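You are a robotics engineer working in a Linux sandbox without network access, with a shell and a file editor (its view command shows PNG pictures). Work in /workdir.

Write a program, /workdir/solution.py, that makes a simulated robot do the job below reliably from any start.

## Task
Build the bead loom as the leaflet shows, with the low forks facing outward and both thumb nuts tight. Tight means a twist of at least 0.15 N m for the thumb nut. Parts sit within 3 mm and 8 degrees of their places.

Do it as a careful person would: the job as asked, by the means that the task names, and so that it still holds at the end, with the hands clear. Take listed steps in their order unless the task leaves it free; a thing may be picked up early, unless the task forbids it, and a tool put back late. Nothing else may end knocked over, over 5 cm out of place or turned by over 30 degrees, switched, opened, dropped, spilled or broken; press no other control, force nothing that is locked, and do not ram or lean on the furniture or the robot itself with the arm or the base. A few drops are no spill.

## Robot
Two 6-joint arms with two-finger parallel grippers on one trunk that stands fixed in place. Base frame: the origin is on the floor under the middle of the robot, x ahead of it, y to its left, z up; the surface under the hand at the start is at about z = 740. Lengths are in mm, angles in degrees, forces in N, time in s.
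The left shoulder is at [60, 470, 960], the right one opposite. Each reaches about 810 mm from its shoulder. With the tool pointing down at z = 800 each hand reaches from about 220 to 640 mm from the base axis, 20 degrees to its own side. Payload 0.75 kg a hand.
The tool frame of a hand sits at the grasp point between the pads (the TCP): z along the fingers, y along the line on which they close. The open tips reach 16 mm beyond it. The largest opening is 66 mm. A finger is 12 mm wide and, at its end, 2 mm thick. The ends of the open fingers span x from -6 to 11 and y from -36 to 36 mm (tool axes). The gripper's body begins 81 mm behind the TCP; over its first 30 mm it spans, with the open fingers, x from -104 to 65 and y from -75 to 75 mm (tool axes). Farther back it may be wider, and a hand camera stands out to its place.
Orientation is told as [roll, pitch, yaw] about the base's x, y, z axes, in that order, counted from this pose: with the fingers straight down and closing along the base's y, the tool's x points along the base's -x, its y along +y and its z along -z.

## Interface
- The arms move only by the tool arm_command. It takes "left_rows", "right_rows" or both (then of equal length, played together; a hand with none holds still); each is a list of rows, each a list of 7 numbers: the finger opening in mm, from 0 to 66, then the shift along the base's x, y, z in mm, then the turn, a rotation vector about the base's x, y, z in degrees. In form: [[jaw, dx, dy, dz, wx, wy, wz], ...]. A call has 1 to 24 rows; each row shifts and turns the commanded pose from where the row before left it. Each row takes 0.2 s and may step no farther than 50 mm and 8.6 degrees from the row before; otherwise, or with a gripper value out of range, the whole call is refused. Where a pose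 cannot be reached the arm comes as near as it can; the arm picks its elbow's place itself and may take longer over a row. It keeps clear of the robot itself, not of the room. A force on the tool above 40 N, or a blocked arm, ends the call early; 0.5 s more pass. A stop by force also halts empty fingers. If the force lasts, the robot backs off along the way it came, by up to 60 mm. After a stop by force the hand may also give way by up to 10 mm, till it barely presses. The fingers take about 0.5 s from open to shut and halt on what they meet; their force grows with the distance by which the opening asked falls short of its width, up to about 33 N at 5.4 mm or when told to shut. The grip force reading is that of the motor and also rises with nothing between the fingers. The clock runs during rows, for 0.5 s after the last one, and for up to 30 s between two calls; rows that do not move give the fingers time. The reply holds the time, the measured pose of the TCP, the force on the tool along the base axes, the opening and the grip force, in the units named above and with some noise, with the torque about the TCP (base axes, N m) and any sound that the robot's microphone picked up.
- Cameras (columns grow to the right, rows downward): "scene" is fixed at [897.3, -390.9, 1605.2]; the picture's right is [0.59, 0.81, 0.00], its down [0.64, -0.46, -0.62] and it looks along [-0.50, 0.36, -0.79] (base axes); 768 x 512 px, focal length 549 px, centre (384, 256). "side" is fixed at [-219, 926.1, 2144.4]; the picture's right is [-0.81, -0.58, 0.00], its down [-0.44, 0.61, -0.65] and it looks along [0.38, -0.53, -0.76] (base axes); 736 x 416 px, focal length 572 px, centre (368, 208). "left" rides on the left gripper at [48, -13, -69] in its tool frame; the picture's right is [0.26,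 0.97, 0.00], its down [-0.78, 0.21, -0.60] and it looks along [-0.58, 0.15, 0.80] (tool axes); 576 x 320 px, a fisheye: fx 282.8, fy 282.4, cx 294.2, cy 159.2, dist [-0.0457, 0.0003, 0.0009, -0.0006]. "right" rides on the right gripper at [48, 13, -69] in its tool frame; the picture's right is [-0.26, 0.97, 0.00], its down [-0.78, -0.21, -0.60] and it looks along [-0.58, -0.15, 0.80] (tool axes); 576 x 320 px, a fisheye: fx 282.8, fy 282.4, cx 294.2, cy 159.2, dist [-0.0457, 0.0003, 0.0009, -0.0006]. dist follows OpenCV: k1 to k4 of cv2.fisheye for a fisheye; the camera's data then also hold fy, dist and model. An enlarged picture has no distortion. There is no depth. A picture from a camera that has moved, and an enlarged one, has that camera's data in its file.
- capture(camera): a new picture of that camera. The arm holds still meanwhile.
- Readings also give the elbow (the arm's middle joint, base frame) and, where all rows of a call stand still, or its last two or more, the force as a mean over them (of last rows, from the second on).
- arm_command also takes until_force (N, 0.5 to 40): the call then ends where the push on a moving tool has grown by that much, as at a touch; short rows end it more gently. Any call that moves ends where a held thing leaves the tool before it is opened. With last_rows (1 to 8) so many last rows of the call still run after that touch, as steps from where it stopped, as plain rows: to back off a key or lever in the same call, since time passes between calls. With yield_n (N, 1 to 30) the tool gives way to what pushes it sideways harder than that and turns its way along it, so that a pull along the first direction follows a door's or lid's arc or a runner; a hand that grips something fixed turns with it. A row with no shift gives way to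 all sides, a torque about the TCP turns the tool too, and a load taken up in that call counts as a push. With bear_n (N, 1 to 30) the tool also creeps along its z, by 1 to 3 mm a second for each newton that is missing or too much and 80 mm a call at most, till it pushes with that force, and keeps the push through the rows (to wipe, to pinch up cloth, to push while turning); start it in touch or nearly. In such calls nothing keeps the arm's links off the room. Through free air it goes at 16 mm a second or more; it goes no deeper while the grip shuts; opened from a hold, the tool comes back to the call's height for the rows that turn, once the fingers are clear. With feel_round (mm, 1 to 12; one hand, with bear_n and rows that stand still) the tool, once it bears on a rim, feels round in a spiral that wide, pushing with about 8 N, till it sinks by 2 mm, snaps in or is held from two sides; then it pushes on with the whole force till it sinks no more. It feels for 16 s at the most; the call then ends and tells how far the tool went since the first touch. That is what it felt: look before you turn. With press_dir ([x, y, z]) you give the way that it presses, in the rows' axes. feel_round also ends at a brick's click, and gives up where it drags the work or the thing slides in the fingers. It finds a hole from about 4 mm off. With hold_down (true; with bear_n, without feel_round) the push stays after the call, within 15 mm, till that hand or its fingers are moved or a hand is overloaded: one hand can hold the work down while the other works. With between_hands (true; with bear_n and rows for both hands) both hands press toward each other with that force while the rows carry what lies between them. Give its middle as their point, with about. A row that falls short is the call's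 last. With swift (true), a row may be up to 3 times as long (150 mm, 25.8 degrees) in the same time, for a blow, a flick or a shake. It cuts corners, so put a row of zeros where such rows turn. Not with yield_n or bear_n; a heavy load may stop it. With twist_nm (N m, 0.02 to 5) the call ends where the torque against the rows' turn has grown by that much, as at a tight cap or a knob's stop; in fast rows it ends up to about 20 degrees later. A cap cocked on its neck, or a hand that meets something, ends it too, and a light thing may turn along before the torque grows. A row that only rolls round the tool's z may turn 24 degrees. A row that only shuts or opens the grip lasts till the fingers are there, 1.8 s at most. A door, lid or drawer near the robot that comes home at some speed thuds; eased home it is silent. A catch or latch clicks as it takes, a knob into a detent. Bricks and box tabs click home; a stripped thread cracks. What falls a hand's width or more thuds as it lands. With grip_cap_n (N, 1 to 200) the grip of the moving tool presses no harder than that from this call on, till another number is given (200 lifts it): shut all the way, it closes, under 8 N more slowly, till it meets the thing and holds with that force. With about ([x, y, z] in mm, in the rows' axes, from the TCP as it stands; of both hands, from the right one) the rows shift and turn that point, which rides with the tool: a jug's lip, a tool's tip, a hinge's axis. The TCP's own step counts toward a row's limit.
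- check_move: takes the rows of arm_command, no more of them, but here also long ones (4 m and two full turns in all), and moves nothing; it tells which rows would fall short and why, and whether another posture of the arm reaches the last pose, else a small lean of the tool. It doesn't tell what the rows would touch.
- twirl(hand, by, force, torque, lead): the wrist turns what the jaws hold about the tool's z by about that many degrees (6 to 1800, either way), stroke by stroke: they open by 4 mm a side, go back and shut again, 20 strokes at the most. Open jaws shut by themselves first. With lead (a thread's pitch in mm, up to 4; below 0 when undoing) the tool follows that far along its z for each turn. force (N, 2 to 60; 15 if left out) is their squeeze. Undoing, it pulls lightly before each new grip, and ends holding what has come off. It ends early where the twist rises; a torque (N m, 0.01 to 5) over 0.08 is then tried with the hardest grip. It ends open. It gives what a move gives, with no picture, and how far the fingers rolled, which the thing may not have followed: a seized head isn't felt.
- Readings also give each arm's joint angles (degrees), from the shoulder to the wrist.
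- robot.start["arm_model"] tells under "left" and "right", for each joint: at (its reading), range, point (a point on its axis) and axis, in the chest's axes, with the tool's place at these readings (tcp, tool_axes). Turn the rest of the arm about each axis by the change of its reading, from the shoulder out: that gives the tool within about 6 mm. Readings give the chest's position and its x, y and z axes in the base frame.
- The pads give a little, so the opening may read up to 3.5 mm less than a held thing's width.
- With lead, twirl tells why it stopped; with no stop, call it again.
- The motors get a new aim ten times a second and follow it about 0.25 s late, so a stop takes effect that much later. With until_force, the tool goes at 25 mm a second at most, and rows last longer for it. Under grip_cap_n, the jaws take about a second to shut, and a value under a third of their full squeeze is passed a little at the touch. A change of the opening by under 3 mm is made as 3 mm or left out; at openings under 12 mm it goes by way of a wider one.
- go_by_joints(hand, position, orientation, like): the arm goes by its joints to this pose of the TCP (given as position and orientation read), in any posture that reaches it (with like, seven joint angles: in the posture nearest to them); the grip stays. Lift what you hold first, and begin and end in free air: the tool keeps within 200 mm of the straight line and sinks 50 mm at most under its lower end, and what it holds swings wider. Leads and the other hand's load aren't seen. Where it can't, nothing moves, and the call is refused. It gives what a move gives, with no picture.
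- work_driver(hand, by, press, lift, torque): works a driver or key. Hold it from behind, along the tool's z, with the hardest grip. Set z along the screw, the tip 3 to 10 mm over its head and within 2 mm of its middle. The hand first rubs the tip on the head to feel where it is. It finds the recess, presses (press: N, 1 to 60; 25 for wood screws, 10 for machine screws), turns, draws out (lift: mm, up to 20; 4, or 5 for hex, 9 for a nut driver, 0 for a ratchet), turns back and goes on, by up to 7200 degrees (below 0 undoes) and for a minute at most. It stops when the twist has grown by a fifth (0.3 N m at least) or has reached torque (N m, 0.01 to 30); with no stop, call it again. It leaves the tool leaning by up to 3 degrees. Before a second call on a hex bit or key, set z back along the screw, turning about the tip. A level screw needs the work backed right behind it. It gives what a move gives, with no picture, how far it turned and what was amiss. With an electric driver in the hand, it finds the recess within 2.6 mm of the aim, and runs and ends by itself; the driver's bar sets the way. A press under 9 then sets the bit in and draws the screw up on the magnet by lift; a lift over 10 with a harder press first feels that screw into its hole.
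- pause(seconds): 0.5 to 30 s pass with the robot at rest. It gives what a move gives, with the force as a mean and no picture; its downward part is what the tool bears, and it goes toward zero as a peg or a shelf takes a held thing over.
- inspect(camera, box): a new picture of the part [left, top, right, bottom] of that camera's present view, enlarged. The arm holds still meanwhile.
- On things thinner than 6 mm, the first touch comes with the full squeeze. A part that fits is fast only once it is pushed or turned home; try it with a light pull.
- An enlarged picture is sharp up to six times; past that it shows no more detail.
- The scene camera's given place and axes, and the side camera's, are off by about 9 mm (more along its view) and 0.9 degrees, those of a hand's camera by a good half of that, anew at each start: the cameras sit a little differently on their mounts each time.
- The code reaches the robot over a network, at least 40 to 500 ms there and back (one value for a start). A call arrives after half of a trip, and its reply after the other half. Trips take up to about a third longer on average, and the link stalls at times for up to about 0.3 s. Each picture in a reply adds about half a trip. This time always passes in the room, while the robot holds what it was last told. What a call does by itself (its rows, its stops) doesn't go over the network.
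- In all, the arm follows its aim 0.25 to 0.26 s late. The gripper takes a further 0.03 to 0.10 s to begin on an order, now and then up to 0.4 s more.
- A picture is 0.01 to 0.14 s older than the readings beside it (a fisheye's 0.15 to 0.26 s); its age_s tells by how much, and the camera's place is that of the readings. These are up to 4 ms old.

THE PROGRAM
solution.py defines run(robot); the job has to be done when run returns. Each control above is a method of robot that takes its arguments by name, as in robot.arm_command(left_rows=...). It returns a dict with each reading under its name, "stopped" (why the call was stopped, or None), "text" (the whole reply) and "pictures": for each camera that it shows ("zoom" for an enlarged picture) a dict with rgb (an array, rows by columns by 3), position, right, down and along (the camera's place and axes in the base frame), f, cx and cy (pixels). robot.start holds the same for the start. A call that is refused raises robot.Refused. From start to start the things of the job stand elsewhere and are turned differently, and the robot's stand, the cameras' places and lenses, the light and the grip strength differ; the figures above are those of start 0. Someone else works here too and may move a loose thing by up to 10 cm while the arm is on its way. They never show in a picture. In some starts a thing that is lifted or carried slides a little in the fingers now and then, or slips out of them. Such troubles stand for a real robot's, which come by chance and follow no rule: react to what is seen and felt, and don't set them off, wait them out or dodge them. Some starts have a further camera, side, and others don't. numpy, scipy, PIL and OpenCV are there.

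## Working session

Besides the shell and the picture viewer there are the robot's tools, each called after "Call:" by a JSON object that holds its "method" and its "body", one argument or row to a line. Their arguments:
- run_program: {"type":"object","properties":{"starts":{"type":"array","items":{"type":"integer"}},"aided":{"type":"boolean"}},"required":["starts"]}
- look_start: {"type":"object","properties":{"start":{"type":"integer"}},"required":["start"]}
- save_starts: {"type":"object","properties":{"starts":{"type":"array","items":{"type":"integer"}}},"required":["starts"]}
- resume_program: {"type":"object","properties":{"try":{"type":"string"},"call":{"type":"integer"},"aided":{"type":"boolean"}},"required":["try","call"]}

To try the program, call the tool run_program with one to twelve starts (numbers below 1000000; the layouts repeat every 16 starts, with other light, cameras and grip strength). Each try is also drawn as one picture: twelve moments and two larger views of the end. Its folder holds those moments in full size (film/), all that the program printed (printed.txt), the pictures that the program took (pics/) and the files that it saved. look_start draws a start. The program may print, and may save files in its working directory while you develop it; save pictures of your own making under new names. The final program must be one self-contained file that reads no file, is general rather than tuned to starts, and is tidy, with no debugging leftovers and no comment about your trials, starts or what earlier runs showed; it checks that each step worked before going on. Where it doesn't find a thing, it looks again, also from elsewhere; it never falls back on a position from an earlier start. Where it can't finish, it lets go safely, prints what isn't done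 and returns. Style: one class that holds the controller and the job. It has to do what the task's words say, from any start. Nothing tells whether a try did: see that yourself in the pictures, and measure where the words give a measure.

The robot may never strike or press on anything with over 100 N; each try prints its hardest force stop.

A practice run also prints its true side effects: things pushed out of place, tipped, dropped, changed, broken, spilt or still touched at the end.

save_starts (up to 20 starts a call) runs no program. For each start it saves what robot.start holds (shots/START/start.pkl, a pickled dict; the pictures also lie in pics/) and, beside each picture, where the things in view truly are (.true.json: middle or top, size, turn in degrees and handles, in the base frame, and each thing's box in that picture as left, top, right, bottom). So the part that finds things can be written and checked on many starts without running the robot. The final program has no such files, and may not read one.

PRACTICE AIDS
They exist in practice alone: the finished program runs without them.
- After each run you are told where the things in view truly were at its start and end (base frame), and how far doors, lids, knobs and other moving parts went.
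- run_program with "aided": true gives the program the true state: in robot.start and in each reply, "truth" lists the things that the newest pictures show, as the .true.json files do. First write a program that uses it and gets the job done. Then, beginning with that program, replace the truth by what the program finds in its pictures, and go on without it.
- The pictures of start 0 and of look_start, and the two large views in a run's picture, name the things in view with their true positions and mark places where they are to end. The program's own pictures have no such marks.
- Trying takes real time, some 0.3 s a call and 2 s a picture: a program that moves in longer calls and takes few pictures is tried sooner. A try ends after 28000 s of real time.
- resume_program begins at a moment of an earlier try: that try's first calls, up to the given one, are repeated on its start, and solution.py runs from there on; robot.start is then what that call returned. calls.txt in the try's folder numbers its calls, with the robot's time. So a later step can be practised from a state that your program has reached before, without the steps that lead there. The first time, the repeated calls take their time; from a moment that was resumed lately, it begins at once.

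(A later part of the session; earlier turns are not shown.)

```bash
cd /workdir; ls; wc -l src/*; cat mk.sh; cat src/a_head* src/b_geom* src/c_shapes*
```

```text
__pycache__
an1.py
an2.py
an3.py
an4.py
build.py
cal11.py
dev.py
devrun.py
ed.py
fits
last.sh
lay.py
lf.sh
lg.sh
lib.py
ls.sh
mk.sh
mont.py
old_skills.py
ortho.py
pics
plot.py
res.sh
runs
shots
showp.py
sol_aided.py
sol_dev.py
sol_drop.py
solution.py
src
src_v1
start0
t_arm.py
t_arm2.py
t_arm3.py
t_bal.py
t_base.py
t_base2.py
t_base3.py
t_bias.py
t_bias2.py
t_c.py
t_clear.py
t_f4.py
t_fing.py
t_fing2.py
t_fing3.py
t_install.py
t_ja.py
t_k.py
t_motion.py
t_mv.py
t_p1.py
t_p2.py
t_p3.py
t_p4.py
t_park.py
t_plan.py
t_slab.py
t_thick.py
t_tumble.py
v
x_nut.py
    11 src/a_head.py
   140 src/b_geom.py
   200 src/c_shapes.py
   265 src/d_sight.py
   235 src/e_plan.py
   465 src/f_class.py
   149 src/g_choose.py
   321 src/h_skills.py
   148 src/i_find.py
   150 src/j_job.py
  2084 total
cat /workdir/src/*.py > /workdir/build.py
"""Builds the bead loom of the leaflet with two soft arms and four cameras."""

import functools
import itertools
import math
from types import SimpleNamespace as Record

import cv2
import numpy as np
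from scipy.spatial import ConvexHull


# --------------------------------------------------------------------------- poses

UP = np.array([0.0, 0.0, 1.0])
TOOL_DOWN = np.diag([-1.0, 1.0, -1.0])
RADIAN = math.pi / 180


def rotation(vector):
    """Rotation matrix of a rotation vector in degrees."""
    return cv2.Rodrigues(np.asarray(vector, float) * RADIAN)[0]


def rotation_vector(matrix):
    return cv2.Rodrigues(np.ascontiguousarray(matrix))[0].ravel() / RADIAN


def about_x(angle):
    c, s = math.cos(angle * RADIAN), math.sin(angle * RADIAN)
    return np.array([[1, 0, 0], [0, c, -s], [0, s, c]])


def about_y(angle):
    c, s = math.cos(angle * RADIAN), math.sin(angle * RADIAN)
    return np.array([[c, 0, s], [0, 1, 0], [-s, 0, c]])


def about_z(angle):
    c, s = math.cos(angle * RADIAN), math.sin(angle * RADIAN)
    return np.array([[c, -s, 0], [s, c, 0], [0, 0, 1]])


def frame(position=(0, 0, 0), axes=None):
    pose = np.eye(4)
    pose[:3, 3] = position
    if axes is not None:
        pose[:3, :3] = axes
    return pose


def flat(x, y, z, yaw=0.0):
    return frame((x, y, z), about_z(yaw))


def inverse(pose):
    return frame(-pose[:3, 3] @ pose[:3, :3], pose[:3, :3].T)


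def carry(pose, points):
    return np.asarray(points, float) @ pose[:3, :3].T + pose[:3, 3]


def shifted(pose, shift):
    return frame(pose[:3, 3] + shift, pose[:3, :3])


def nudged(pose, twist):
    """The pose shifted by twist[:3] and turned about its own origin by twist[3:]."""
    return frame(pose[:3, 3] + twist[:3], rotation(twist[3:]) @ pose[:3, :3])


def twist_between(start, end):
    return np.r_[end[:3, 3] - start[:3, 3], rotation_vector(end[:3, :3] @ start[:3, :3].T)]


def length(vector):
    return float(np.linalg.norm(vector))


def unit(vectors):
    vectors = np.asarray(vectors, float)
    return vectors / np.maximum(np.linalg.norm(vectors, axis=-1, keepdims=True), 1e-9)


def angle_between(a, b):
    return math.acos(np.clip(unit(a) @ unit(b), -1, 1)) / RADIAN


def heading(vector):
    return math.atan2(vector[1], vector[0]) / RADIAN


def wrapped(angle):
    return (angle + 180) % 360 - 180


# --------------------------------------------------------------------------- arm geometry

JOINTS = [0, 1, 3, 4, 5, 6]


def arm_geometry(name, start):
    model = start["arm_model"][name]
    points = np.array(model["point"]) + start["chest position"]
    upper = points[3] - points[1]
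    return Record(
        name=name,
        side=1 if name == "right" else -1,
        shoulder=points[1],
        upper=length(upper),
        bend=math.copysign(angle_between(upper, UP), upper[0]) - model["at"][1],
        fore=length(points[5] - points[3]),
        hand=length(np.array(model["tcp"]) - model["point"][5]),
        limits=np.array(model["range"])[JOINTS].T,
    )


def skeleton(arm, q):
    """Elbow, wrist and tool pose at the joint angles q."""
    swing = about_z(arm.side * q[0])
    elbow = arm.shoulder + (swing @ about_y(q[1] + arm.bend))[:, 2] * arm.upper
    forearm = swing @ about_y(q[1] + q[2])
    wrist = elbow + forearm[:, 2] * arm.fore
    axes = forearm @ about_z(arm.side * q[3]) @ about_y(q[4]) @ about_z(arm.side * q[5])
    return elbow, wrist, frame(wrist + axes[:, 2] * arm.hand, axes)


def tool_pose(arm, q):
    return skeleton(arm, q)[2]


def joint_angles(arm, pose):
    """Elbow-up joint angles for one or many tool poses; beyond reach, those of the stretched arm."""
    x, y, z = (pose[..., :3, 3] - pose[..., :3, 2] * arm.hand - arm.shoulder).T
    knee = np.arccos(np.clip((x * x + y * y + z * z - arm.upper ** 2 - arm.fore ** 2) / (2 * arm.upper * arm.fore), -1, 1))
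    slope = np.arctan2(np.hypot(x, y), z) - np.arctan2(arm.fore * np.sin(knee), arm.upper + arm.fore * np.cos(knee))
    swing, pitch = np.arctan2(y, x), slope + knee
    east, north, up = np.moveaxis(pose[..., :3, :3].T, 1, 0)
    outward, across = east * np.cos(swing) + north * np.sin(swing), north * np.cos(swing) - east * np.sin(swing)
    below, along = outward * np.cos(pitch) - up * np.sin(pitch), outward * np.sin(pitch) + up * np.cos(pitch)
    angles = np.array([swing, slope, knee, np.arctan2(across[2], below[2]), np.arccos(np.clip(along[2], -1, 1)),
                       np.arctan2(along[1], -along[0])]).T / RADIAN
    return angles * (arm.side, 1, 1, arm.side, 1, arm.side) + (0, -arm.bend, arm.bend, 0, 0, 0)


def jacobian(arm, q):
    """Tool twist (mm, degrees) per degree of each joint."""
    pose = tool_pose(arm, q)
    return np.array([twist_between(pose, tool_pose(arm, q + step)) for step in np.eye(6) * 0.05]).T / 0.05



# --------------------------------------------------------------------------- shapes

TABLE = 740.0
PLATE = 20.0
BLOCK = 18.0
STUD_TOP = 67.0
STUDS = {"teal": (-68, -62), "red": (-2, -62)}
RECESS = (66, -60)
RECESS_DEPTH = 7.0
MORTISES = [(122, 80), (122, -20), (-122, 80), (-122, -20)]
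SOCKETS = [(48, 36), (48, -36), (-48, 36), (-48, -36)]
NOTCHES = [(-75, 21), (25, 21), (-25, 19), (75, 19)]
TENON = 14.0
SPOOL_HEIGHT = 35.8
NUT_FOOT = 56.0
LOW_FORK = (16.6, 30.7)
HIGH_FORK = (-13.3, 66.5)


def line(start, end, pitch):
    """Points along an edge, each followed by the edge's direction."""
    start, end = np.asarray(start, float), np.asarray(end, float)
    count = max(1, round(length(end - start) / pitch))
    points = start + np.outer((np.arange(count) + 0.5) / count, end - start)
    return np.c_[points, np.tile(unit(end - start), (count, 1))]


def chain(corners, pitch):
    return np.vstack([line(a, b, pitch) for a, b in zip(corners, corners[1:])])


def rectangle(x, y, z, half_x, half_y, pitch):
    return chain([(x + a * half_x, y + b * half_y, z) for a, b in ((1, 1), (-1, 1), (-1, -1), (1, -1), (1, 1))], pitch)


def ring(x, y, z, radius, pitch):
    angles = np.linspace(0, 2 * math.pi, max(10, round(2 * math.pi * radius / pitch)), endpoint=False)
    cos, sin = np.cos(angles), np.sin(angles)
    return np.c_[x + radius * cos, y + radius * sin, z + 0 * cos, -sin, cos, 0 * cos]


def hull(corners, shrink=0.25):
    """The planes that bound a convex solid."""
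    planes = np.unique(ConvexHull(np.asarray(corners, float)).equations.round(4), axis=0)
    return planes + (0, 0, 0, shrink)


def cuboid(low, high):
    return hull(list(itertools.product(*zip(low, high))))


def drum(x, y, low, high, radius):
    return hull(np.vstack([ring(x, y, z, radius, radius / 3.5)[:, :3] for z in (low, high)]), 0.1)


def rod(start, end, radius):
    return np.array(start, float), np.array(end, float), radius


def bulk(x, y, low, high, half_x, half_y, radius=0.0):
    """A box with rounded upright edges that the hand has to keep clear of."""
    return x, y, (low + high) / 2, half_x, half_y, (high - low) / 2, radius


def shape_of(edges, solids, bulks=(), rods=(), pitch=2.0):
    edges = np.vstack(edges)
    middle = (edges[:, :3].min(0) + edges[:, :3].max(0)) / 2
    return Record(edges=edges, solids=list(solids), bulks=np.array(bulks, float), rods=list(rods), pitch=pitch,
                  middle=middle, radius=np.linalg.norm(edges[:, :3] - middle, axis=1).max(), outlines={})


def base_shape():
    edges = [rectangle(0, 0, PLATE, 160, 95, 6), ring(*RECESS, PLATE, 22.1, 4)]
    edges += [rectangle(x, y, PLATE, 13.25, 6.25, 3) for x, y in MORTISES]
    studs = STUDS.values()
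    return shape_of(edges, [cuboid((-160, -95, 0), (160, 95, PLATE))] + [drum(x, y, PLATE, STUD_TOP, 2.7) for x, y in studs],
                    [bulk(0, 0, 0, PLATE, 160, 95)] + [bulk(x, y, PLATE, STUD_TOP, 0, 0, 3) for x, y in studs],
                    [rod((x, y, PLATE + 4), (x, y, STUD_TOP - 2), 2.85) for x, y in studs], 4)


def block_shape():
    edges = [rectangle(0, 0, BLOCK, 95, 60, 5), rectangle(0, 0, 0, 95, 60, 7)]
    return shape_of(edges, [cuboid((-95, -60, 0), (95, 60, BLOCK))], [bulk(0, 0, 0, BLOCK, 95, 60)])


def cradle_shape():
    spans = ((-100, -81.2), (-68.8, -29), (-21, 18.8), (31.2, 71), (79, 100))
    edges = [rectangle((a + b) / 2, y, 22, (b - a) / 2, 5, 5) for a, b in spans for y in (-52, 52)]
    edges += [line((x, -47, 6), (x, 47, 6), 5) for x in (-100, 100)] + [line((-100, y, 0), (100, y, 0), 7) for y in (-62, 62)]
    solids = [cuboid((-100, -62, 0), (100, 62, 6))] + [cuboid((-100, y - 5, 0), (100, y + 5, 20)) for y in (-52, 52)]
    return shape_of(edges, solids, [bulk(0, 0, 0, 6, 100, 62)] + [bulk(0, y, 0, 22, 100, 5) for y in (-52, 52)])


def spool_shape():
    top = SPOOL_HEIGHT
    circles = ((top, 17.1), (top - 3, 16.8), (3, 16.1), (0, 16.7))
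    edges = [ring(0, 0, z, radius, 2) for z, radius in circles] + [ring(0, 0, top - 1, 3.7, 1)]
    solids = [drum(0, 0, 0, top - 1.2, 15.9), drum(0, 0, top - 3, top - 1.2, 16.6), drum(0, 0, 0, 3, 16.6)]
    return shape_of(edges, solids, [bulk(0, 0, 0, top, 0, 0, 17)], [rod((0, 0, 4), (0, 0, top - 4), 16.1)], 1.5)


def nut_shape():
    edges = [ring(0, 0, 13, 11.4, 1.5), ring(0, 0, 13, 3.1, 1), ring(0, 0, 4, 11.6, 2)]
    return shape_of(edges, [drum(0, 0, 4, 11.5, 11.5), drum(0, 0, 4, 13, 11)], [bulk(0, 0, 0, 13, 0, 0, 12)],
                    [rod((0, 0, 5), (0, 0, 11), 11.9)], 1.5)


def cup_shape():
    edges = [ring(0, 0, 28, 21.2, 2), ring(0, 0, 28, 18, 2), ring(0, 0, 1.2, 21, 3)]
    return shape_of(edges, [drum(0, 0, 1, 28, 20.9)], [bulk(0, 0, 0, 28, 0, 0, 21.5)], [rod((0, 0, 3), (0, 0, 26), 21)])


def upright_shape():
    """Its origin is at the root of the tenon, and its x points to the low fork."""
    runs = [[(-24, 0), (-24, 75.5)], [(-22, 77.3), (-18.6, 77.3)], [(-16.6, 75), (-16.6, 67)], [(-10, 67), (-10, 75)],
            [(-8, 77.3), (-4, 77.3)], [(-2, 75.5), (-2, 64.5), (8, 41.5)], [(11.3, 39), (11.3, 31)],
            [(12.9, 27.2), (16.6, 25.7), (20.3, 27.2)], [(22, 31), (22, 39)], [(24, 41.3), (29.5, 41.3)],
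            [(32, 38.5), (32, 0), (13, 0)], [(-13, 0), (-24, 0)], [(13, -1), (13, -13)], [(12, -14), (-12, -14)],
            [(-13, -13), (-13, -1)]]
    edges = [chain([(x, y, z) for x, z in run], 2.5) for run in runs for y in (-6, 6)]
    crossings = ((-24, 0), (32, 0), (-23.4, 76.8), (-2.6, 76.8), (31.2, 40.4), (23.5, 41.3), (-18.3, 77.3), (-8.3, 77.3),
                 (12.5, -13.5), (-12.5, -13.5))
    edges += [line((x, -5, z), (x, 5, z), 2) for x, z in crossings]
    pieces = ([(-24, 0), (32, 0), (32, 25.7), (-24, 25.7)], [(-24, 20), (11.3, 20), (11.3, 34), (-2, 64), (-24, 64)],
              [(22, 20), (32, 20), (32, 39), (29.5, 41), (24, 41), (22, 39)], [(-13, -14), (13, -14), (13, 5), (-13, 5)],
              [(-24, 60), (-16.6, 60), (-16.6, 75), (-18.6, 77), (-22, 77), (-24, 75)],
              [(-10, 60), (-2, 60), (-2, 75), (-4, 77), (-8, 77), (-10, 75)])
    solids = [hull([(x, y, z) for x, z in piece for y in (-6, 6)]) for piece in pieces]
    return shape_of(edges, solids, [bulk(4, 0, -TENON, 42, 28, 6), bulk(-11, 0, 42, 78, 13, 6)])


def shaft_shape(radius, half, pin):
    """A roller or a spring bar along y: a body between two pins."""
    lay = frame(axes=about_x(90))
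    circles = [ring(0, 0, side * z, size, 1.5) for side in (-1, 1) for z, size in ((half, radius - 0.5), (60.5, pin))]
    rods = [rod((0, 1 - half, 0), (0, half - 1, 0), radius)] + [rod((0, side * (half + 2), 0), (0, side * 60, 0), pin)
                                                                for side in (-1, 1)]
    solids = placed([drum(0, 0, -half, half, radius - 0.6), drum(0, 0, -60.5, 60.5, pin - 0.1)], lay)
    return shape_of([moved_edges(edges, lay) for edges in circles], solids,
                    [bulk(0, 0, -radius, radius, radius, half), bulk(0, 0, -pin, pin, pin, 61)], rods)


def moved_edges(edges, pose):
    return np.c_[carry(pose, edges[:, :3]), edges[:, 3:] @ pose[:3, :3].T]


def placed(solids, pose):
    back = inverse(pose)
    return [planes @ back for planes in solids]


def assembly(members):
    """One shape made of (shape, pose) pairs."""
    return shape_of([moved_edges(shape.edges, pose) for shape, pose in members],
                    [solid for shape, pose in members for solid in placed(shape.solids, pose)],
                    rods=[(*carry(pose, (a, b)), radius) for shape, pose in members for a, b, radius in shape.rods],
                    pitch=members[0][0].pitch)


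FINGER_SECTIONS = ((16, -2.1, 7.8, 0, 1.5), (-40, -23, 19, 5.7, 25), (-50, -27, 30, 7, 27), (-62, -27, 30, 7, 27),
                   (-85, -20, 20, 7, 27))
HAND_BOXES = (((-24, -76, -112), (24, 76, -81)), ((-32, -32, -200), (30, 32, -112)), ((-104, -23, -135), (-50, 23, -84)),
              ((-60, -23, -150), (-20, 23, -115)))


def finger_corners(opening, side):
    """Per cross-section of a finger, from the tip back, its four corners in the tool frame."""
    return np.array([[(x, side * (y + opening / 2), z) for x, y in ((x0, y0), (x1, y0), (x1, y1), (x0, y1))]
                     for z, x0, x1, y0, y1 in FINGER_SECTIONS])


def finger_shape(opening):
    """The straight edges that the fingers show to their own camera."""
    runs = (((8, 1.5, 16), (13.8, 14.3, -13)), ((6.2, 0, 16.2), (-1.2, -0.1, 15.8)), ((-2.1, 0, 15), (-25.4, 6.5, -48)))
    return shape_of([line(*[(x, side * (y + opening / 2), z) for x, y, z in run], 1.2) for run in runs for side in (-1, 1)], [])


@functools.lru_cache(maxsize=None)
def hand_solids(opening):
    fingers = [finger_corners(opening, side) for side in (-1, 1)]
    return ([hull(part.reshape(-1, 3), -0.7) for finger in fingers for part in (finger[:2], finger[1:])]
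            + [cuboid(*box) for box in HAND_BOXES])


@functools.lru_cache(maxsize=None)
def hand_points(opening, side):
    """Points all over the hand and its camera, but for the very fingertips, in the tool frame."""
    points = [chain(corners, 7)[:, :3] for finger in (-1, 1) for corners in finger_corners(opening, finger).swapaxes(0, 1)]
    for low, high in HAND_BOXES + (((40, 13 * side - 13, -96), (66, 13 * side + 13, -66)),):
        grid = np.array(list(itertools.product(*[np.linspace(a, b, round((b - a) / 16) + 1) for a, b in zip(low, high)])))
        points.append(grid[((grid == low) | (grid == high)).any(1)])
    return np.vstack(points)


@functools.lru_cache(maxsize=None)
def hand_corners(side):
    points = hand_points(28, side)
    return points[ConvexHull(points).vertices]
```

```bash
cd /workdir; cat src/d_sight* src/e_plan*
```

```text
# --------------------------------------------------------------------------- seeing

FAINT = 0.02


def camera_pose(picture):
    left, _, right = np.linalg.svd(np.array([picture["right"], picture["down"], picture["along"]], float).T)
    return frame(picture["position"], left @ right)


def view_of(picture):
    """A picture in logarithmic colours, so that an edge counts the same in light and shade."""
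    image = cv2.GaussianBlur(np.log(picture["rgb"].astype(np.float32) + 25), (0, 0), 0.7)
    centre = np.array([picture["cx"], picture["cy"]]) - 0.5
    return Record(image=image, pose=camera_pose(picture), f=picture["f"], centre=centre, spreads=[])


def project(view, points):
    local = (points - view.pose[:3, 3]) @ view.pose[:3, :3]
    return local[..., :2] / np.maximum(local[..., 2:], 1e-3) * view.f + view.centre


def inside(view, pixels, border=3):
    return ((pixels > border) & (pixels < np.array(view.image.shape[1::-1]) - border)).all(-1)


def sample(image, pixels):
    grid = pixels.reshape(len(pixels), -1, 2).astype(np.float32)
    values = cv2.remap(image, grid, None, cv2.INTER_LINEAR, borderMode=cv2.BORDER_REPLICATE)
    return values.reshape(pixels.shape[:-1] + image.shape[2:])


def hidden(points, eye, solids):
    """Which points lie behind one of the convex solids, each an array of planes."""
    result = np.zeros(len(points), bool)
    for planes in solids:
        near = points @ planes[:, :3].T + planes[:, 3]
        far = planes[:, :3] @ eye + planes[:, 3]
        cross = near / np.where(abs(near - far) < 1e-9, 1e-9, near - far)
        enter = np.where(near > far, cross, 0).max(1)
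        leave = np.where(near <= far, cross, 1).min(1)
        result |= np.maximum(enter, 0) < np.minimum(leave, 1)
    return result


def edges_toward(shape, eye):
    """The shape's edges together with the outlines that its round faces show to an eye."""
    pieces = [shape.edges]
    for start, end, radius in shape.rods:
        axis = unit(end - start)
        across = eye - start - axis * ((eye - start) @ axis)
        part = min(radius / max(length(across), 1e-6), 1)
        for side in (-1, 1):
            offset = radius * (part * unit(across) + side * math.sqrt(1 - part ** 2) * np.cross(axis, unit(across)))
            pieces.append(line(start + offset, end + offset, shape.pitch))
    return np.vstack(pieces)


def contours(view, shape, pose, blockers):
    """The points and directions, in the shape's frame, of the edges that the view can show."""
    eye = carry(inverse(pose), view.pose[:3, 3])
    edges = edges_toward(shape, eye)
    edges = edges[inside(view, project(view, carry(pose, edges[:, :3])))]
    edges = edges[~hidden(edges[:, :3], eye, shape.solids + placed(blockers, inverse(pose)))]
    edges = edges[np.unique(project(view, carry(pose, edges[:, :3])) // 3 @ (1, 1000), return_index=True)[1]]
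    return edges[:, :3], edges[:, 3:]


def imaged(view, pose, points, tangents):
    """Pixels and unit normals of edge points."""
    pixels = project(view, carry(pose, points))
    along = unit(project(view, carry(pose, points + 0.1 * tangents)) - pixels)
    return pixels, along[:, ::-1] * (1, -1)


def edge_profiles(view, pixels, normals, reach):
    """How clearly an edge runs across each normal, at each whole pixel from -reach to reach."""
    along = normals[:, ::-1] * (1, -1)
    grid = (pixels[:, None, None] + normals[:, None, None] * np.arange(-reach - 2, reach + 3)[:, None, None]
            + along[:, None, None] * np.array([-1.5, 0, 1.5])[:, None])
    colours = sample(view.image, grid)
    across = np.linalg.norm((colours[:, 2:] - colours[:, :-2]).mean(2), axis=-1) / 2
    lengthwise = np.linalg.norm(colours[:, 1:-1, 2] - colours[:, 1:-1, 0], axis=-1) / 3
    return across, across ** 2 / (across ** 2 + 4 * lengthwise ** 2 + FAINT ** 2)


def edge_offsets(view, pixels, normals, width):
    """For each point the offset of the likeliest edge within about width pixels, and its clearness."""
    reach = int(2.5 * width) + 2
    strength, clearness = edge_profiles(view, pixels, normals, reach)
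    before, middle, after = strength[:, :-2], strength[:, 1:-1], strength[:, 2:]
    peak = (middle > before) & (middle >= after)
    offsets = np.arange(-reach, reach + 1) + np.where(
        peak, (after - before) / np.maximum(2 * (2 * middle - before - after), 1e-9), 0)
    merit = peak * clearness[:, 1:-1] * np.exp(-0.5 * (offsets / width) ** 2)
    rank = merit * np.minimum(middle, 0.15) ** 0.5
    best = np.arange(len(pixels)), rank.argmax(1)
    return offsets[best], merit[best]


def edge_slopes(view, pose, points, normals):
    """Pixels that each point moves along its normal for a unit twist of the pose."""
    arms = points @ pose[:3, :3].T
    local = (arms + pose[:3, 3] - view.pose[:3, 3]) @ view.pose[:3, :3]
    depth = local[:, 2:]
    slopes = np.c_[normals, -(normals * local[:, :2]).sum(1, keepdims=True) / depth] * view.f / depth
    slopes = slopes @ view.pose[:3, :3].T
    return np.c_[slopes, np.cross(arms, slopes) * RADIAN]


def refine(view, shape, pose, expected, doubt, blockers=(), width=4.0):
    """Draws the shape's edges onto those of the view; doubt is the covariance about the expected pose."""
    prior = np.linalg.inv(doubt)
    found = Record(pose=pose, start=expected, weight=np.zeros((6, 6)), score=0.0, weakest=0.0, count=0, size=shape.radius)
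    for step in range(12):
        if step % 4 == 0:
            points, tangents = contours(view, shape, pose, blockers)
        if len(points) < 8:
            return found
        pixels, normals = imaged(view, pose, points, tangents)
        offsets, merit = edge_offsets(view, pixels, normals, width)
        slopes = edge_slopes(view, pose, points, normals)
        weight = slopes.T * merit / (0.7 * width) ** 2
        change = np.linalg.solve(weight @ slopes + prior, weight @ offsets + prior @ twist_between(pose, expected))
        pose, width = nudged(pose, change), max(1.2, width * 0.78)
    weakest = np.linalg.eigvals(np.linalg.solve(normals.T @ normals + np.eye(2) * 1e-3, normals.T * merit @ normals)).real.min()
    return Record(pose=pose, start=expected, weight=weight @ slopes * min(1.0, 80 / len(points)), score=float(merit.mean()),
                  weakest=weakest, count=len(points), size=shape.radius)


def edge_field(image):
    """Per pixel a complex number: its size tells how clear an edge is, its angle twice the edge's normal."""
    across, down = (cv2.Sobel(image, cv2.CV_32F, *order, scale=1 / 8) for order in ((1, 0), (0, 1)))
    doubled = ((across + 1j * down) ** 2).sum(-1)
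    return doubled / ((across ** 2 + down ** 2).sum(-1) + FAINT ** 2)


def spread_edges(view, level):
    """For eight directions, how near each pixel of the halved view lies to an edge; each level looks twice as far."""
    if not view.spreads:
        field = edge_field(view.image)
        sharp = [np.maximum((field * np.exp(-0.25j * math.pi * k)).real, 0).astype(np.float32) ** 2 for k in range(8)]
        view.spreads.append(np.array([cv2.pyrDown(cv2.dilate(layer, np.ones((3, 3)))) for layer in sharp]))
    while len(view.spreads) <= level:
        size = 2 ** len(view.spreads) + 1
        disc = cv2.getStructuringElement(cv2.MORPH_ELLIPSE, (size, size))
        view.spreads.append(np.array([cv2.blur(cv2.dilate(layer, disc), (size, size)) for layer in view.spreads[-1]]))
    return view.spreads[level]


def guesses(view, shape, expected, doubt, blockers):
    """The most promising poses within the doubt, from a swarm that draws together step by step."""
    points, tangents = contours(view, shape, expected, blockers)
    if len(points) < 8:
        return []
    chance = np.random.default_rng(0)
    some = chance.permutation(len(points))[:140]
    pixels, normals = imaged(view, expected, points[some], tangents[some])
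    slopes = np.stack([edge_slopes(view, expected, points[some], 0 * normals + axis) for axis in np.eye(2)], 1)
    root = np.linalg.cholesky(doubt)
    slopes = slopes @ root
    layers = np.round(np.arctan2(normals[:, 1], normals[:, 0]) * 8 / math.pi).astype(int) % 8
    moves, ways = np.linalg.eigh(np.einsum("nij,nik->jk", slopes, slopes) / len(some))
    moves = np.sqrt(np.maximum(moves, 1e-6))
    swarm = chance.normal(size=(2500, 6)) * 1.3
    for level in [*range(int(np.clip(math.log2(length(moves) / 4), 0, 3)), -1, -1), 0]:
        nearness = spread_edges(view, level)
        spots = np.rint((pixels + np.einsum("nij,kj->kni", slopes, swarm)) / 2).astype(int)
        spots = np.clip(spots, 0, np.array(nearness.shape[:0:-1]) - 1)
        merit = nearness[layers, spots[..., 1], spots[..., 0]].mean(1) - 0.003 * (swarm ** 2).sum(1)
        leaders = swarm[distinct((swarm @ ways) * moves, merit, 2.0 * 2 ** level, 12)]
        steps = chance.normal(size=(len(leaders), 120, 6)) * np.minimum(1.6 * 2 ** level / moves, 0.6)
        swarm = np.vstack([leaders, (leaders[:, None] + steps @ ways.T).reshape(-1, 6)])
    return [nudged(expected, root @ twist) for twist in leaders[:4]]


def distinct(places, merit, apart, count):
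    """Indices of the best places that lie apart from each other."""
    merit, chosen = np.array(merit, float), []
    while len(chosen) < count and np.isfinite(merit.max()):
        chosen.append(int(merit.argmax()))
        merit[np.linalg.norm(places - places[chosen[-1]], axis=1) < apart] = -np.inf
    return chosen


def credit(fit):
    """A fit's score, which counts less where only a few edges are in view."""
    return fit.score * min(fit.count, 40) / 40


def proof(fit):
    """How surely a fit shows the thing: many edges have to match, and in every direction, unlike those of a plain ridge."""
    return min(fit.score, fit.weakest + 0.1) * min(fit.count / (40 if fit.size < 100 else 100), 1)


def locate(view, shape, expected, doubt, blockers=()):
    """The pose within the doubt at which the shape fits the view best."""
    prior = np.linalg.inv(doubt)

    def merit(fit):
        twist = twist_between(expected, fit.pose)
        return credit(fit) - 0.003 * twist @ prior @ twist

    starts = [expected] + guesses(view, shape, expected, doubt, blockers)
    return max((refine(view, shape, pose, expected, doubt, blockers) for pose in starts), key=merit)


def outline(shape, way):
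    """An even sample of the edges that the shape shows to an eye in this direction."""
    if way not in shape.outlines:
        eye = shape.middle + unit(way) * (200 + 2 * shape.radius)
        edges = edges_toward(shape, eye)
        edges = edges[~hidden(edges[:, :3], eye, shape.solids)]
        edges = edges[np.unique(np.cross(edges[:, :3], unit(way)) // 1.5, axis=0, return_index=True)[1]]
        count = 60 if shape.radius < 70 else 160
        shape.outlines[way] = edges[np.linspace(0, len(edges) - 1, count).round().astype(int)]
    return shape.outlines[way]


def sweep(view, shape, stances, places, step):
    """How well the shape's edges meet those of the view, at each of some neighbouring places in each stance."""
    centre, eye, axes = places.mean(0), view.pose[:3, 3], stances[:, :3, :3]
    ways = np.rint(5 * unit(eye - centre) @ axes).astype(int)
    edges = np.array([outline(shape, tuple(way)) for way in ways.tolist()])
    points = edges[..., :3] @ axes.swapaxes(1, 2) + stances[:, None, :3, 3]
    along = project(view, centre + points + edges[..., 3:] @ axes.swapaxes(1, 2)) - project(view, centre + points)
    layers = np.rint(np.arctan2(-along[..., 0], along[..., 1]) * 8 / math.pi).astype(np.int32) % 8
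    nearness = spread_edges(view, int(np.clip(round(math.log2(step * view.f / length(eye - centre) / 4)), 0, 3)))
    nearness = np.pad(nearness - 0.5 * nearness.mean(0), ((0, 0), (1, 1), (1, 1)), constant_values=0.15)
    _, rows, columns = nearness.shape
    x, y, z = np.moveaxis(points @ view.pose[:3, :3], -1, 0).astype(np.float32)
    merits = []
    for dx, dy, dz in ((places - eye) @ view.pose[:3, :3]).tolist():
        scale = float(view.f / 2) / np.maximum(z + dz, 1)
        column = np.clip((x + dx) * scale + float(view.centre[0] / 2 + 1.5), 0, columns - 1).astype(np.int32)
        row = np.clip((y + dy) * scale + float(view.centre[1] / 2 + 1.5), 0, rows - 1).astype(np.int32)
        merits.append(nearness.take((layers * rows + row) * columns + column).mean(1))
    return np.array(merits)


def proposals(view, shape, stances, places, step, count):
    """The likeliest poses of the shape, in one of the stances at one of the places."""
    tile = max(0.3 * length(places.mean(0) - view.pose[:3, 3]), shape.radius)
    tiles = places[:, :2] // tile @ (1, 1000)
    merits = np.zeros((len(places), len(stances)))
    for number in np.unique(tiles):
        merits[tiles == number] = sweep(view, shape, stances, places[tiles == number], step)
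    best = np.argsort(-merits, axis=None)[:60 * count]
    poses = [shifted(stances[index % len(stances)], places[index // len(stances)]) for index in best]
    marks = np.array([carry(pose, shape.middle + np.eye(3) * shape.radius).ravel() for pose in poses])
    return [poses[index] for index in distinct(marks, merits.flat[best], 4 * step, count)]


def thread_colour(view, pose):
    """The colour of the thread on a spool at this pose."""
    facing = unit(carry(inverse(pose), view.pose[:3, 3]) * (1, 1, 0))
    points = carry(pose, [about_z(angle) @ facing * 16 + UP * height for angle in (-30, 0, 30) for height in (10, 16, 22)])
    red, green, _ = np.median(sample(view.image, project(view, points)), 0)
    return "teal" if green - red > 0.1 else "red" if red - green > 0.4 else None


def spread(*deviations):
    return np.diag(np.array(deviations, float) ** 2)


# --------------------------------------------------------------------------- grips and room

NUT_OFFSET = 2.5
TRUNK_FRONT, TRUNK_TOP = 190.0, 845.0


def grip(point, spin, lean, back, width, cost=0.0):
    """A way to hold a part at a point: spun about the part's z, and leaning about the line on which the fingers close."""
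    axes = about_z(spin) @ about_y(lean) @ TOOL_DOWN
    return Record(pose=frame(point - axes[:, 2] * back, axes), width=width, cost=cost + min(lean ** 2 / 900, 4), lean=lean)


def round_grips(low, top, width):
    """Grips across a round part from all sides; from above, the fingertips come down to the low height."""
    grips = []
    for lean in range(-171, 181, 9):
        slant = min(abs(lean), 180 - abs(lean))
        height = low + min(slant, 45) / 45 * (top / 2 + 1.5 - low)
        grips.append(grip((0, 0, height if abs(lean) <= 90 else top - height), 0, lean, 16 - min(slant, 45) / 6, width))
        grips[-1].pose = grips[-1].pose @ frame((-NUT_OFFSET, 0, 0))
    return grips


def upright_grips():
    grips = []
    for lean, spin in itertools.product(range(-135, 136, 9), (0, 180)):
        if abs(lean) <= 45:
            grips += [grip((-10, 0, 46), spin, lean, 11, 12, 0.8), grip((4, 0, 26), spin + 90, lean, 9, 56, 1.5)]
        if abs(lean) >= 36:
            grips.append(grip((4, 0, 24), spin + 90, lean, 14, 56, 2.5))
        grips.append(grip((0, 0, 20), spin, lean, 12, 12))
    return grips


def shaft_grips(width):
    choices = [(0, 9 if width > 15 else 11, 0), (0, 13.5, 1.5), (-26, 12, 3), (26, 12, 3)]
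    return [grip((0, along, 0), 90, lean, back, width, cost) for lean in range(-40, 41, 10) for along, back, cost in choices]


def handle_grips():
    """Shut fingertips in a mortise."""
    return [Record(pose=frame(axes=axes) @ frame((-2.8, 0, -7)), width=0, cost=(lean / 22) ** 2)
            for lean in (0, 10, 20, 30) for way in range(0, 360, 30 if lean else 360) for spin in (0, 180)
            for axes in [rotation(about_z(way)[:, 0] * lean) @ about_z(spin) @ TOOL_DOWN]]


def kind(shape, rests, grips=(), axis=None, turns=(np.eye(4),), sure=0.5):
    """A sort of thing: its shape, the poses in which it rests on a flat top (the right way up first), its grips, the
    axis about which it is round, the turns that leave it the same, and the least score of a true sighting."""
    corners = abs(shape.bulks[:, :3]) + shape.bulks[:, 3:6]
    size = (np.linalg.norm(corners[:, :2], axis=1) + shape.bulks[:, 6]).max()
    rests = [frame(np.r_[-(axes @ shape.middle)[:2] * (tilt != 0), height], axes)
             for roll, tilt, height in rests for axes in [about_y(tilt) @ about_z(roll)]]
    return Record(shape=shape, rests=rests, grips=sorted(grips, key=lambda hold: hold.cost), axis=axis, turns=turns,
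                  sure=sure, size=size)


def kinds():
    spins = [flat(0, 0, 0, angle) for angle in range(0, 360, 15)]
    rolls = [frame(axes=about_y(angle) @ about_z(end)) for angle in range(0, 360, 9) for end in (0, 180)]
    level = (0, 0, 0)
    return {
        "base": kind(base_shape(), [level]),
        "block": kind(block_shape(), [level]),
        "cradle": kind(cradle_shape(), [level], sure=0.4),
        "spool": kind(spool_shape(), [level, (0, 90, 16.7)], round_grips(12, SPOOL_HEIGHT, 33), 2, spins, 0.4),
        "nut": kind(nut_shape(), [level, (0, 90, 11.6), (0, 180, 13)], round_grips(3, 13, 24), 2, spins, 0.4),
        "cup": kind(cup_shape(), [level, (0, 90, 21), (0, 180, 28)], round_grips(12, 28, 42), 2, spins, 0.4),
        "upright": kind(upright_shape(), [(0, 0, TENON), (90, 90, 6), (-90, 90, 6), (180, 90, 24), (0, 90, 32)],
                        upright_grips(), sure=0.45),
        "roller": kind(shaft_shape(10.8, 42.5, 5), [(0, 0, 10.8)], shaft_grips(22), 1, rolls, 0.35),
        "bar": kind(shaft_shape(6, 42, 2.5), [(0, 0, 6)], shaft_grips(12), 1, rolls, 0.3),
    }


def yaws(sort, rest, step):
    """The turns about the vertical that tell a resting thing apart."""
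    if sort.axis is not None and abs(rest[2, sort.axis]) > 0.99:
        return [0.0]
    return np.arange(0, 180 if sort.axis == 1 else 360, step)


def tumbles(sort):
    """Poses over the origin in which a part that has fallen may lean on other things."""
    heights = (np.arange(180) + 0.5) / 90 - 1
    stances = []
    for number, height in enumerate(heights):
        for spin in range(0, 360, 15) if sort.axis is None else [0]:
            axes = about_z(137.508 * number) @ about_y(math.acos(height) / RADIAN) @ about_z(spin)
            axes = axes @ about_x(90) if sort.axis == 1 else axes
            stances.append(frame(np.r_[-(axes @ sort.shape.middle)[:2], -(sort.shape.edges[:, :3] @ axes[2]).min()], axes))
    return stances


def seat(sort, pose, depth, colour=None):
    """A place on the base for a sort of part, which goes in by this depth."""
    return Record(sort=sort, pose=pose, depth=depth, colour=colour, thing=None)


def leaflet_steps():
    """The seats on the base, step by step."""
    def shafts(sort, fork, depth):
        return [seat(sort, flat(end * (122 + fork[0]), 30, PLATE + fork[1]), depth) for end in (1, -1)]

    return [
        [seat("spool", flat(*stud, PLATE), STUD_TOP - PLATE, colour) for colour, stud in STUDS.items()],
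        [seat("nut", flat(*stud, NUT_FOOT), STUD_TOP - NUT_FOOT) for stud in STUDS.values()],
        [seat("cup", flat(*RECESS, PLATE - RECESS_DEPTH), RECESS_DEPTH)],
        [seat("upright", flat(x, y, PLATE, 0 if x > 0 else 180), TENON) for x, y in MORTISES],
        shafts("roller", LOW_FORK, 21.0),
        shafts("bar", HIGH_FORK, 16.5),
    ]


def distances(points, bulks):
    """For each point the distance to the nearest bulk, below zero inside one."""
    beyond = abs(points[..., None, :] - bulks[:, :3]) - bulks[:, 3:6]
    sideways = np.linalg.norm(np.maximum(beyond[..., :2], 0), axis=-1) + np.minimum(beyond[..., :2].max(-1), 0) - bulks[:, 6]
    outside = np.hypot(np.maximum(sideways, 0), np.maximum(beyond[..., 2], 0))
    return (outside + np.minimum(np.maximum(sideways, beyond[..., 2]), 0)).min(-1)


def least_distance(points, obstacles):
    """The distance from the points to the nearest obstacle, as far as it is under 40 mm."""
    least = 40.0
    for place, sort in obstacles:
        near = points[np.linalg.norm(points - carry(place, sort.shape.middle), axis=1) < sort.shape.radius + 40]
        if len(near):
            least = min(least, distances(carry(inverse(place), near), sort.shape.bulks).min())
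    return least


def trunk_distance(points):
    return np.maximum(points[:, 0] - TRUNK_FRONT, points[:, 2] - TRUNK_TOP).min()


def reach_strain(arm, wrists):
    """What it costs to hold the wrist at these places: nothing well within reach, OUT_OF_REACH and more beyond it."""
    offset = np.asarray(wrists) - arm.shoulder
    spare = arm.upper + arm.fore - np.linalg.norm(offset, axis=-1) - np.maximum(-offset[..., 2] - 10, 0) * 0.35
    return np.where(spare > 13, np.maximum(65 - spare, 0) ** 2 / 1200, OUT_OF_REACH + (13 - spare) * 0.15)


def strain(arm, pose):
    """What it costs to hold the tool at one or many poses: reach, joint limits and a straight wrist count."""
    cost, q = reach_strain(arm, pose[..., :3, 3] - pose[..., :3, 2] * arm.hand), joint_angles(arm, pose)
    spare = np.minimum(q - arm.limits[0], arm.limits[1] - q)
    roll, bend, spin = q[..., 3], q[..., 4], q[..., 5]
    barred = (cost >= OUT_OF_REACH) | (spare < (0, 2.5, 2.5, 10, 10, 10)).any(-1) | (bend < 12) | (abs(roll) > 110)
    return np.where(barred, np.inf, cost + (np.maximum(35 - bend, 0) / 20) ** 2 + (spin / 300) ** 2 + (roll / 100) ** 2)


def grip_costs(arm, places, grips, turns):
    """Per place, grip and turn of a part onto itself, what the grip costs as far as the arm and the table decide it."""
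    tools = np.array(places)[:, None, None] @ np.array(turns) @ np.array([hold.pose for hold in grips])[:, None]
    costs, steep = np.full(tools.shape[:3], np.inf), tools[..., 2, 2] < -0.5
    tools, corners = tools[steep], hand_corners(arm.side)
    low = (tools[:, 2, :3] @ corners.T).min(1, initial=0) + tools[:, 2, 3] < TABLE - 2
    costs[steep] = np.where(low, np.inf, strain(arm, tools) + (np.arccos(np.minimum(-tools[:, 2, 2], 1)) / RADIAN / 42) ** 2)
    return costs + np.array([hold.cost / 2 for hold in grips])[:, None]


def cheapest_path(costs, tolls, ends):
    """The cheapest way from place 0 to one of the end places, as (place, grip) pairs: taken up, set down, and so on.

    costs holds a row for each place and a column for each grip; the toll of a place is paid for setting down there."""
    values = np.where(ends, tolls, np.inf)
    while True:
        onward = costs + values[:, None]
        totals = costs + onward.min(0)
        better = np.where(ends, values, totals.min(1) + tolls)
        if np.array_equal(better, values):
            break
        values = better
    path, place = [], 0
    while not ends[place] and totals[place].min() < np.inf:
        hold = totals[place].argmin()
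        path += [(place, hold), (onward[:, hold].argmin(), hold)]
        place = path[-1][0]
    return path, totals[0].min()


def within_reach(arm, pose):
    wrist = pose[:3, 3] - pose[:3, 2] * arm.hand - arm.shoulder
    return shifted(pose, unit(wrist) * min(arm.upper + arm.fore - 11 - length(wrist), 0))


# --------------------------------------------------------------------------- sliding the base

OUT_OF_REACH = 8.0
PASS_ON = 3.0
SLIDING_RADIUS = 150.0
STRIDE = 10.0


def spun(stands, points):
    """Per stand (x, y, yaw) of the base, where points of the base lie over the table."""
    turn = np.exp(1j * RADIAN * stands[..., 2:])
    place = stands[..., :1] + 1j * stands[..., 1:2] + turn * (points[:, 0] + 1j * points[:, 1])
    return np.stack([place.real, place.imag, TABLE + points[:, 2] + 0 * place.real], -1)


def gaps(stands, points):
    """Per stand of the base, how far points on the table lie outside its outline."""
    local = (points[:, 0] - stands[..., :1] + 1j * (points[:, 1] - stands[..., 1:2])) * np.exp(-1j * RADIAN * stands[..., 2:])
    x, y = abs(local.real) - 160, abs(local.imag) - 95
    return np.hypot(np.maximum(x, 0), np.maximum(y, 0)) + np.minimum(np.maximum(x, y), 0)


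def slid(stand, handle, ways, count):
    """The stands that the base passes while a point of it is drawn along each of the ways."""
    stands, track = np.tile(stand, (len(ways), 1)), []
    for _ in range(count):
        lever = spun(stands, handle[None])[:, 0, :2] - stands[:, :2]
        across = lever[:, ::-1] * (-1, 1)
        turn = (across * ways).sum(1, keepdims=True) * STRIDE / (SLIDING_RADIUS ** 2 + handle[:2] @ handle[:2])
        stands = stands + np.c_[ways * STRIDE - across * turn, turn / RADIAN]
        track.append(stands)
    return np.stack(track, 1)


def wrist_places(arm, pose, grips, turns):
    """Where the wrist may be to hold a part at a pose, and what each choice costs."""
    choices = {}
    for hold, turn in itertools.product(grips, turns):
        tool = pose @ turn @ hold.pose
        lean = angle_between(tool[:3, 2], -UP)
        if lean < 38:
            wrist = tool[:3, 3] - tool[:3, 2] * arm.hand
            key, cost = tuple(np.round(wrist[:2] / 35)), hold.cost + (lean / 30) ** 2
            choices[key] = min(choices.get(key, (np.inf,)), (cost, *wrist))
    choices = np.array(list(choices.values()))
    return choices[:, 1:], choices[:, 0]
```

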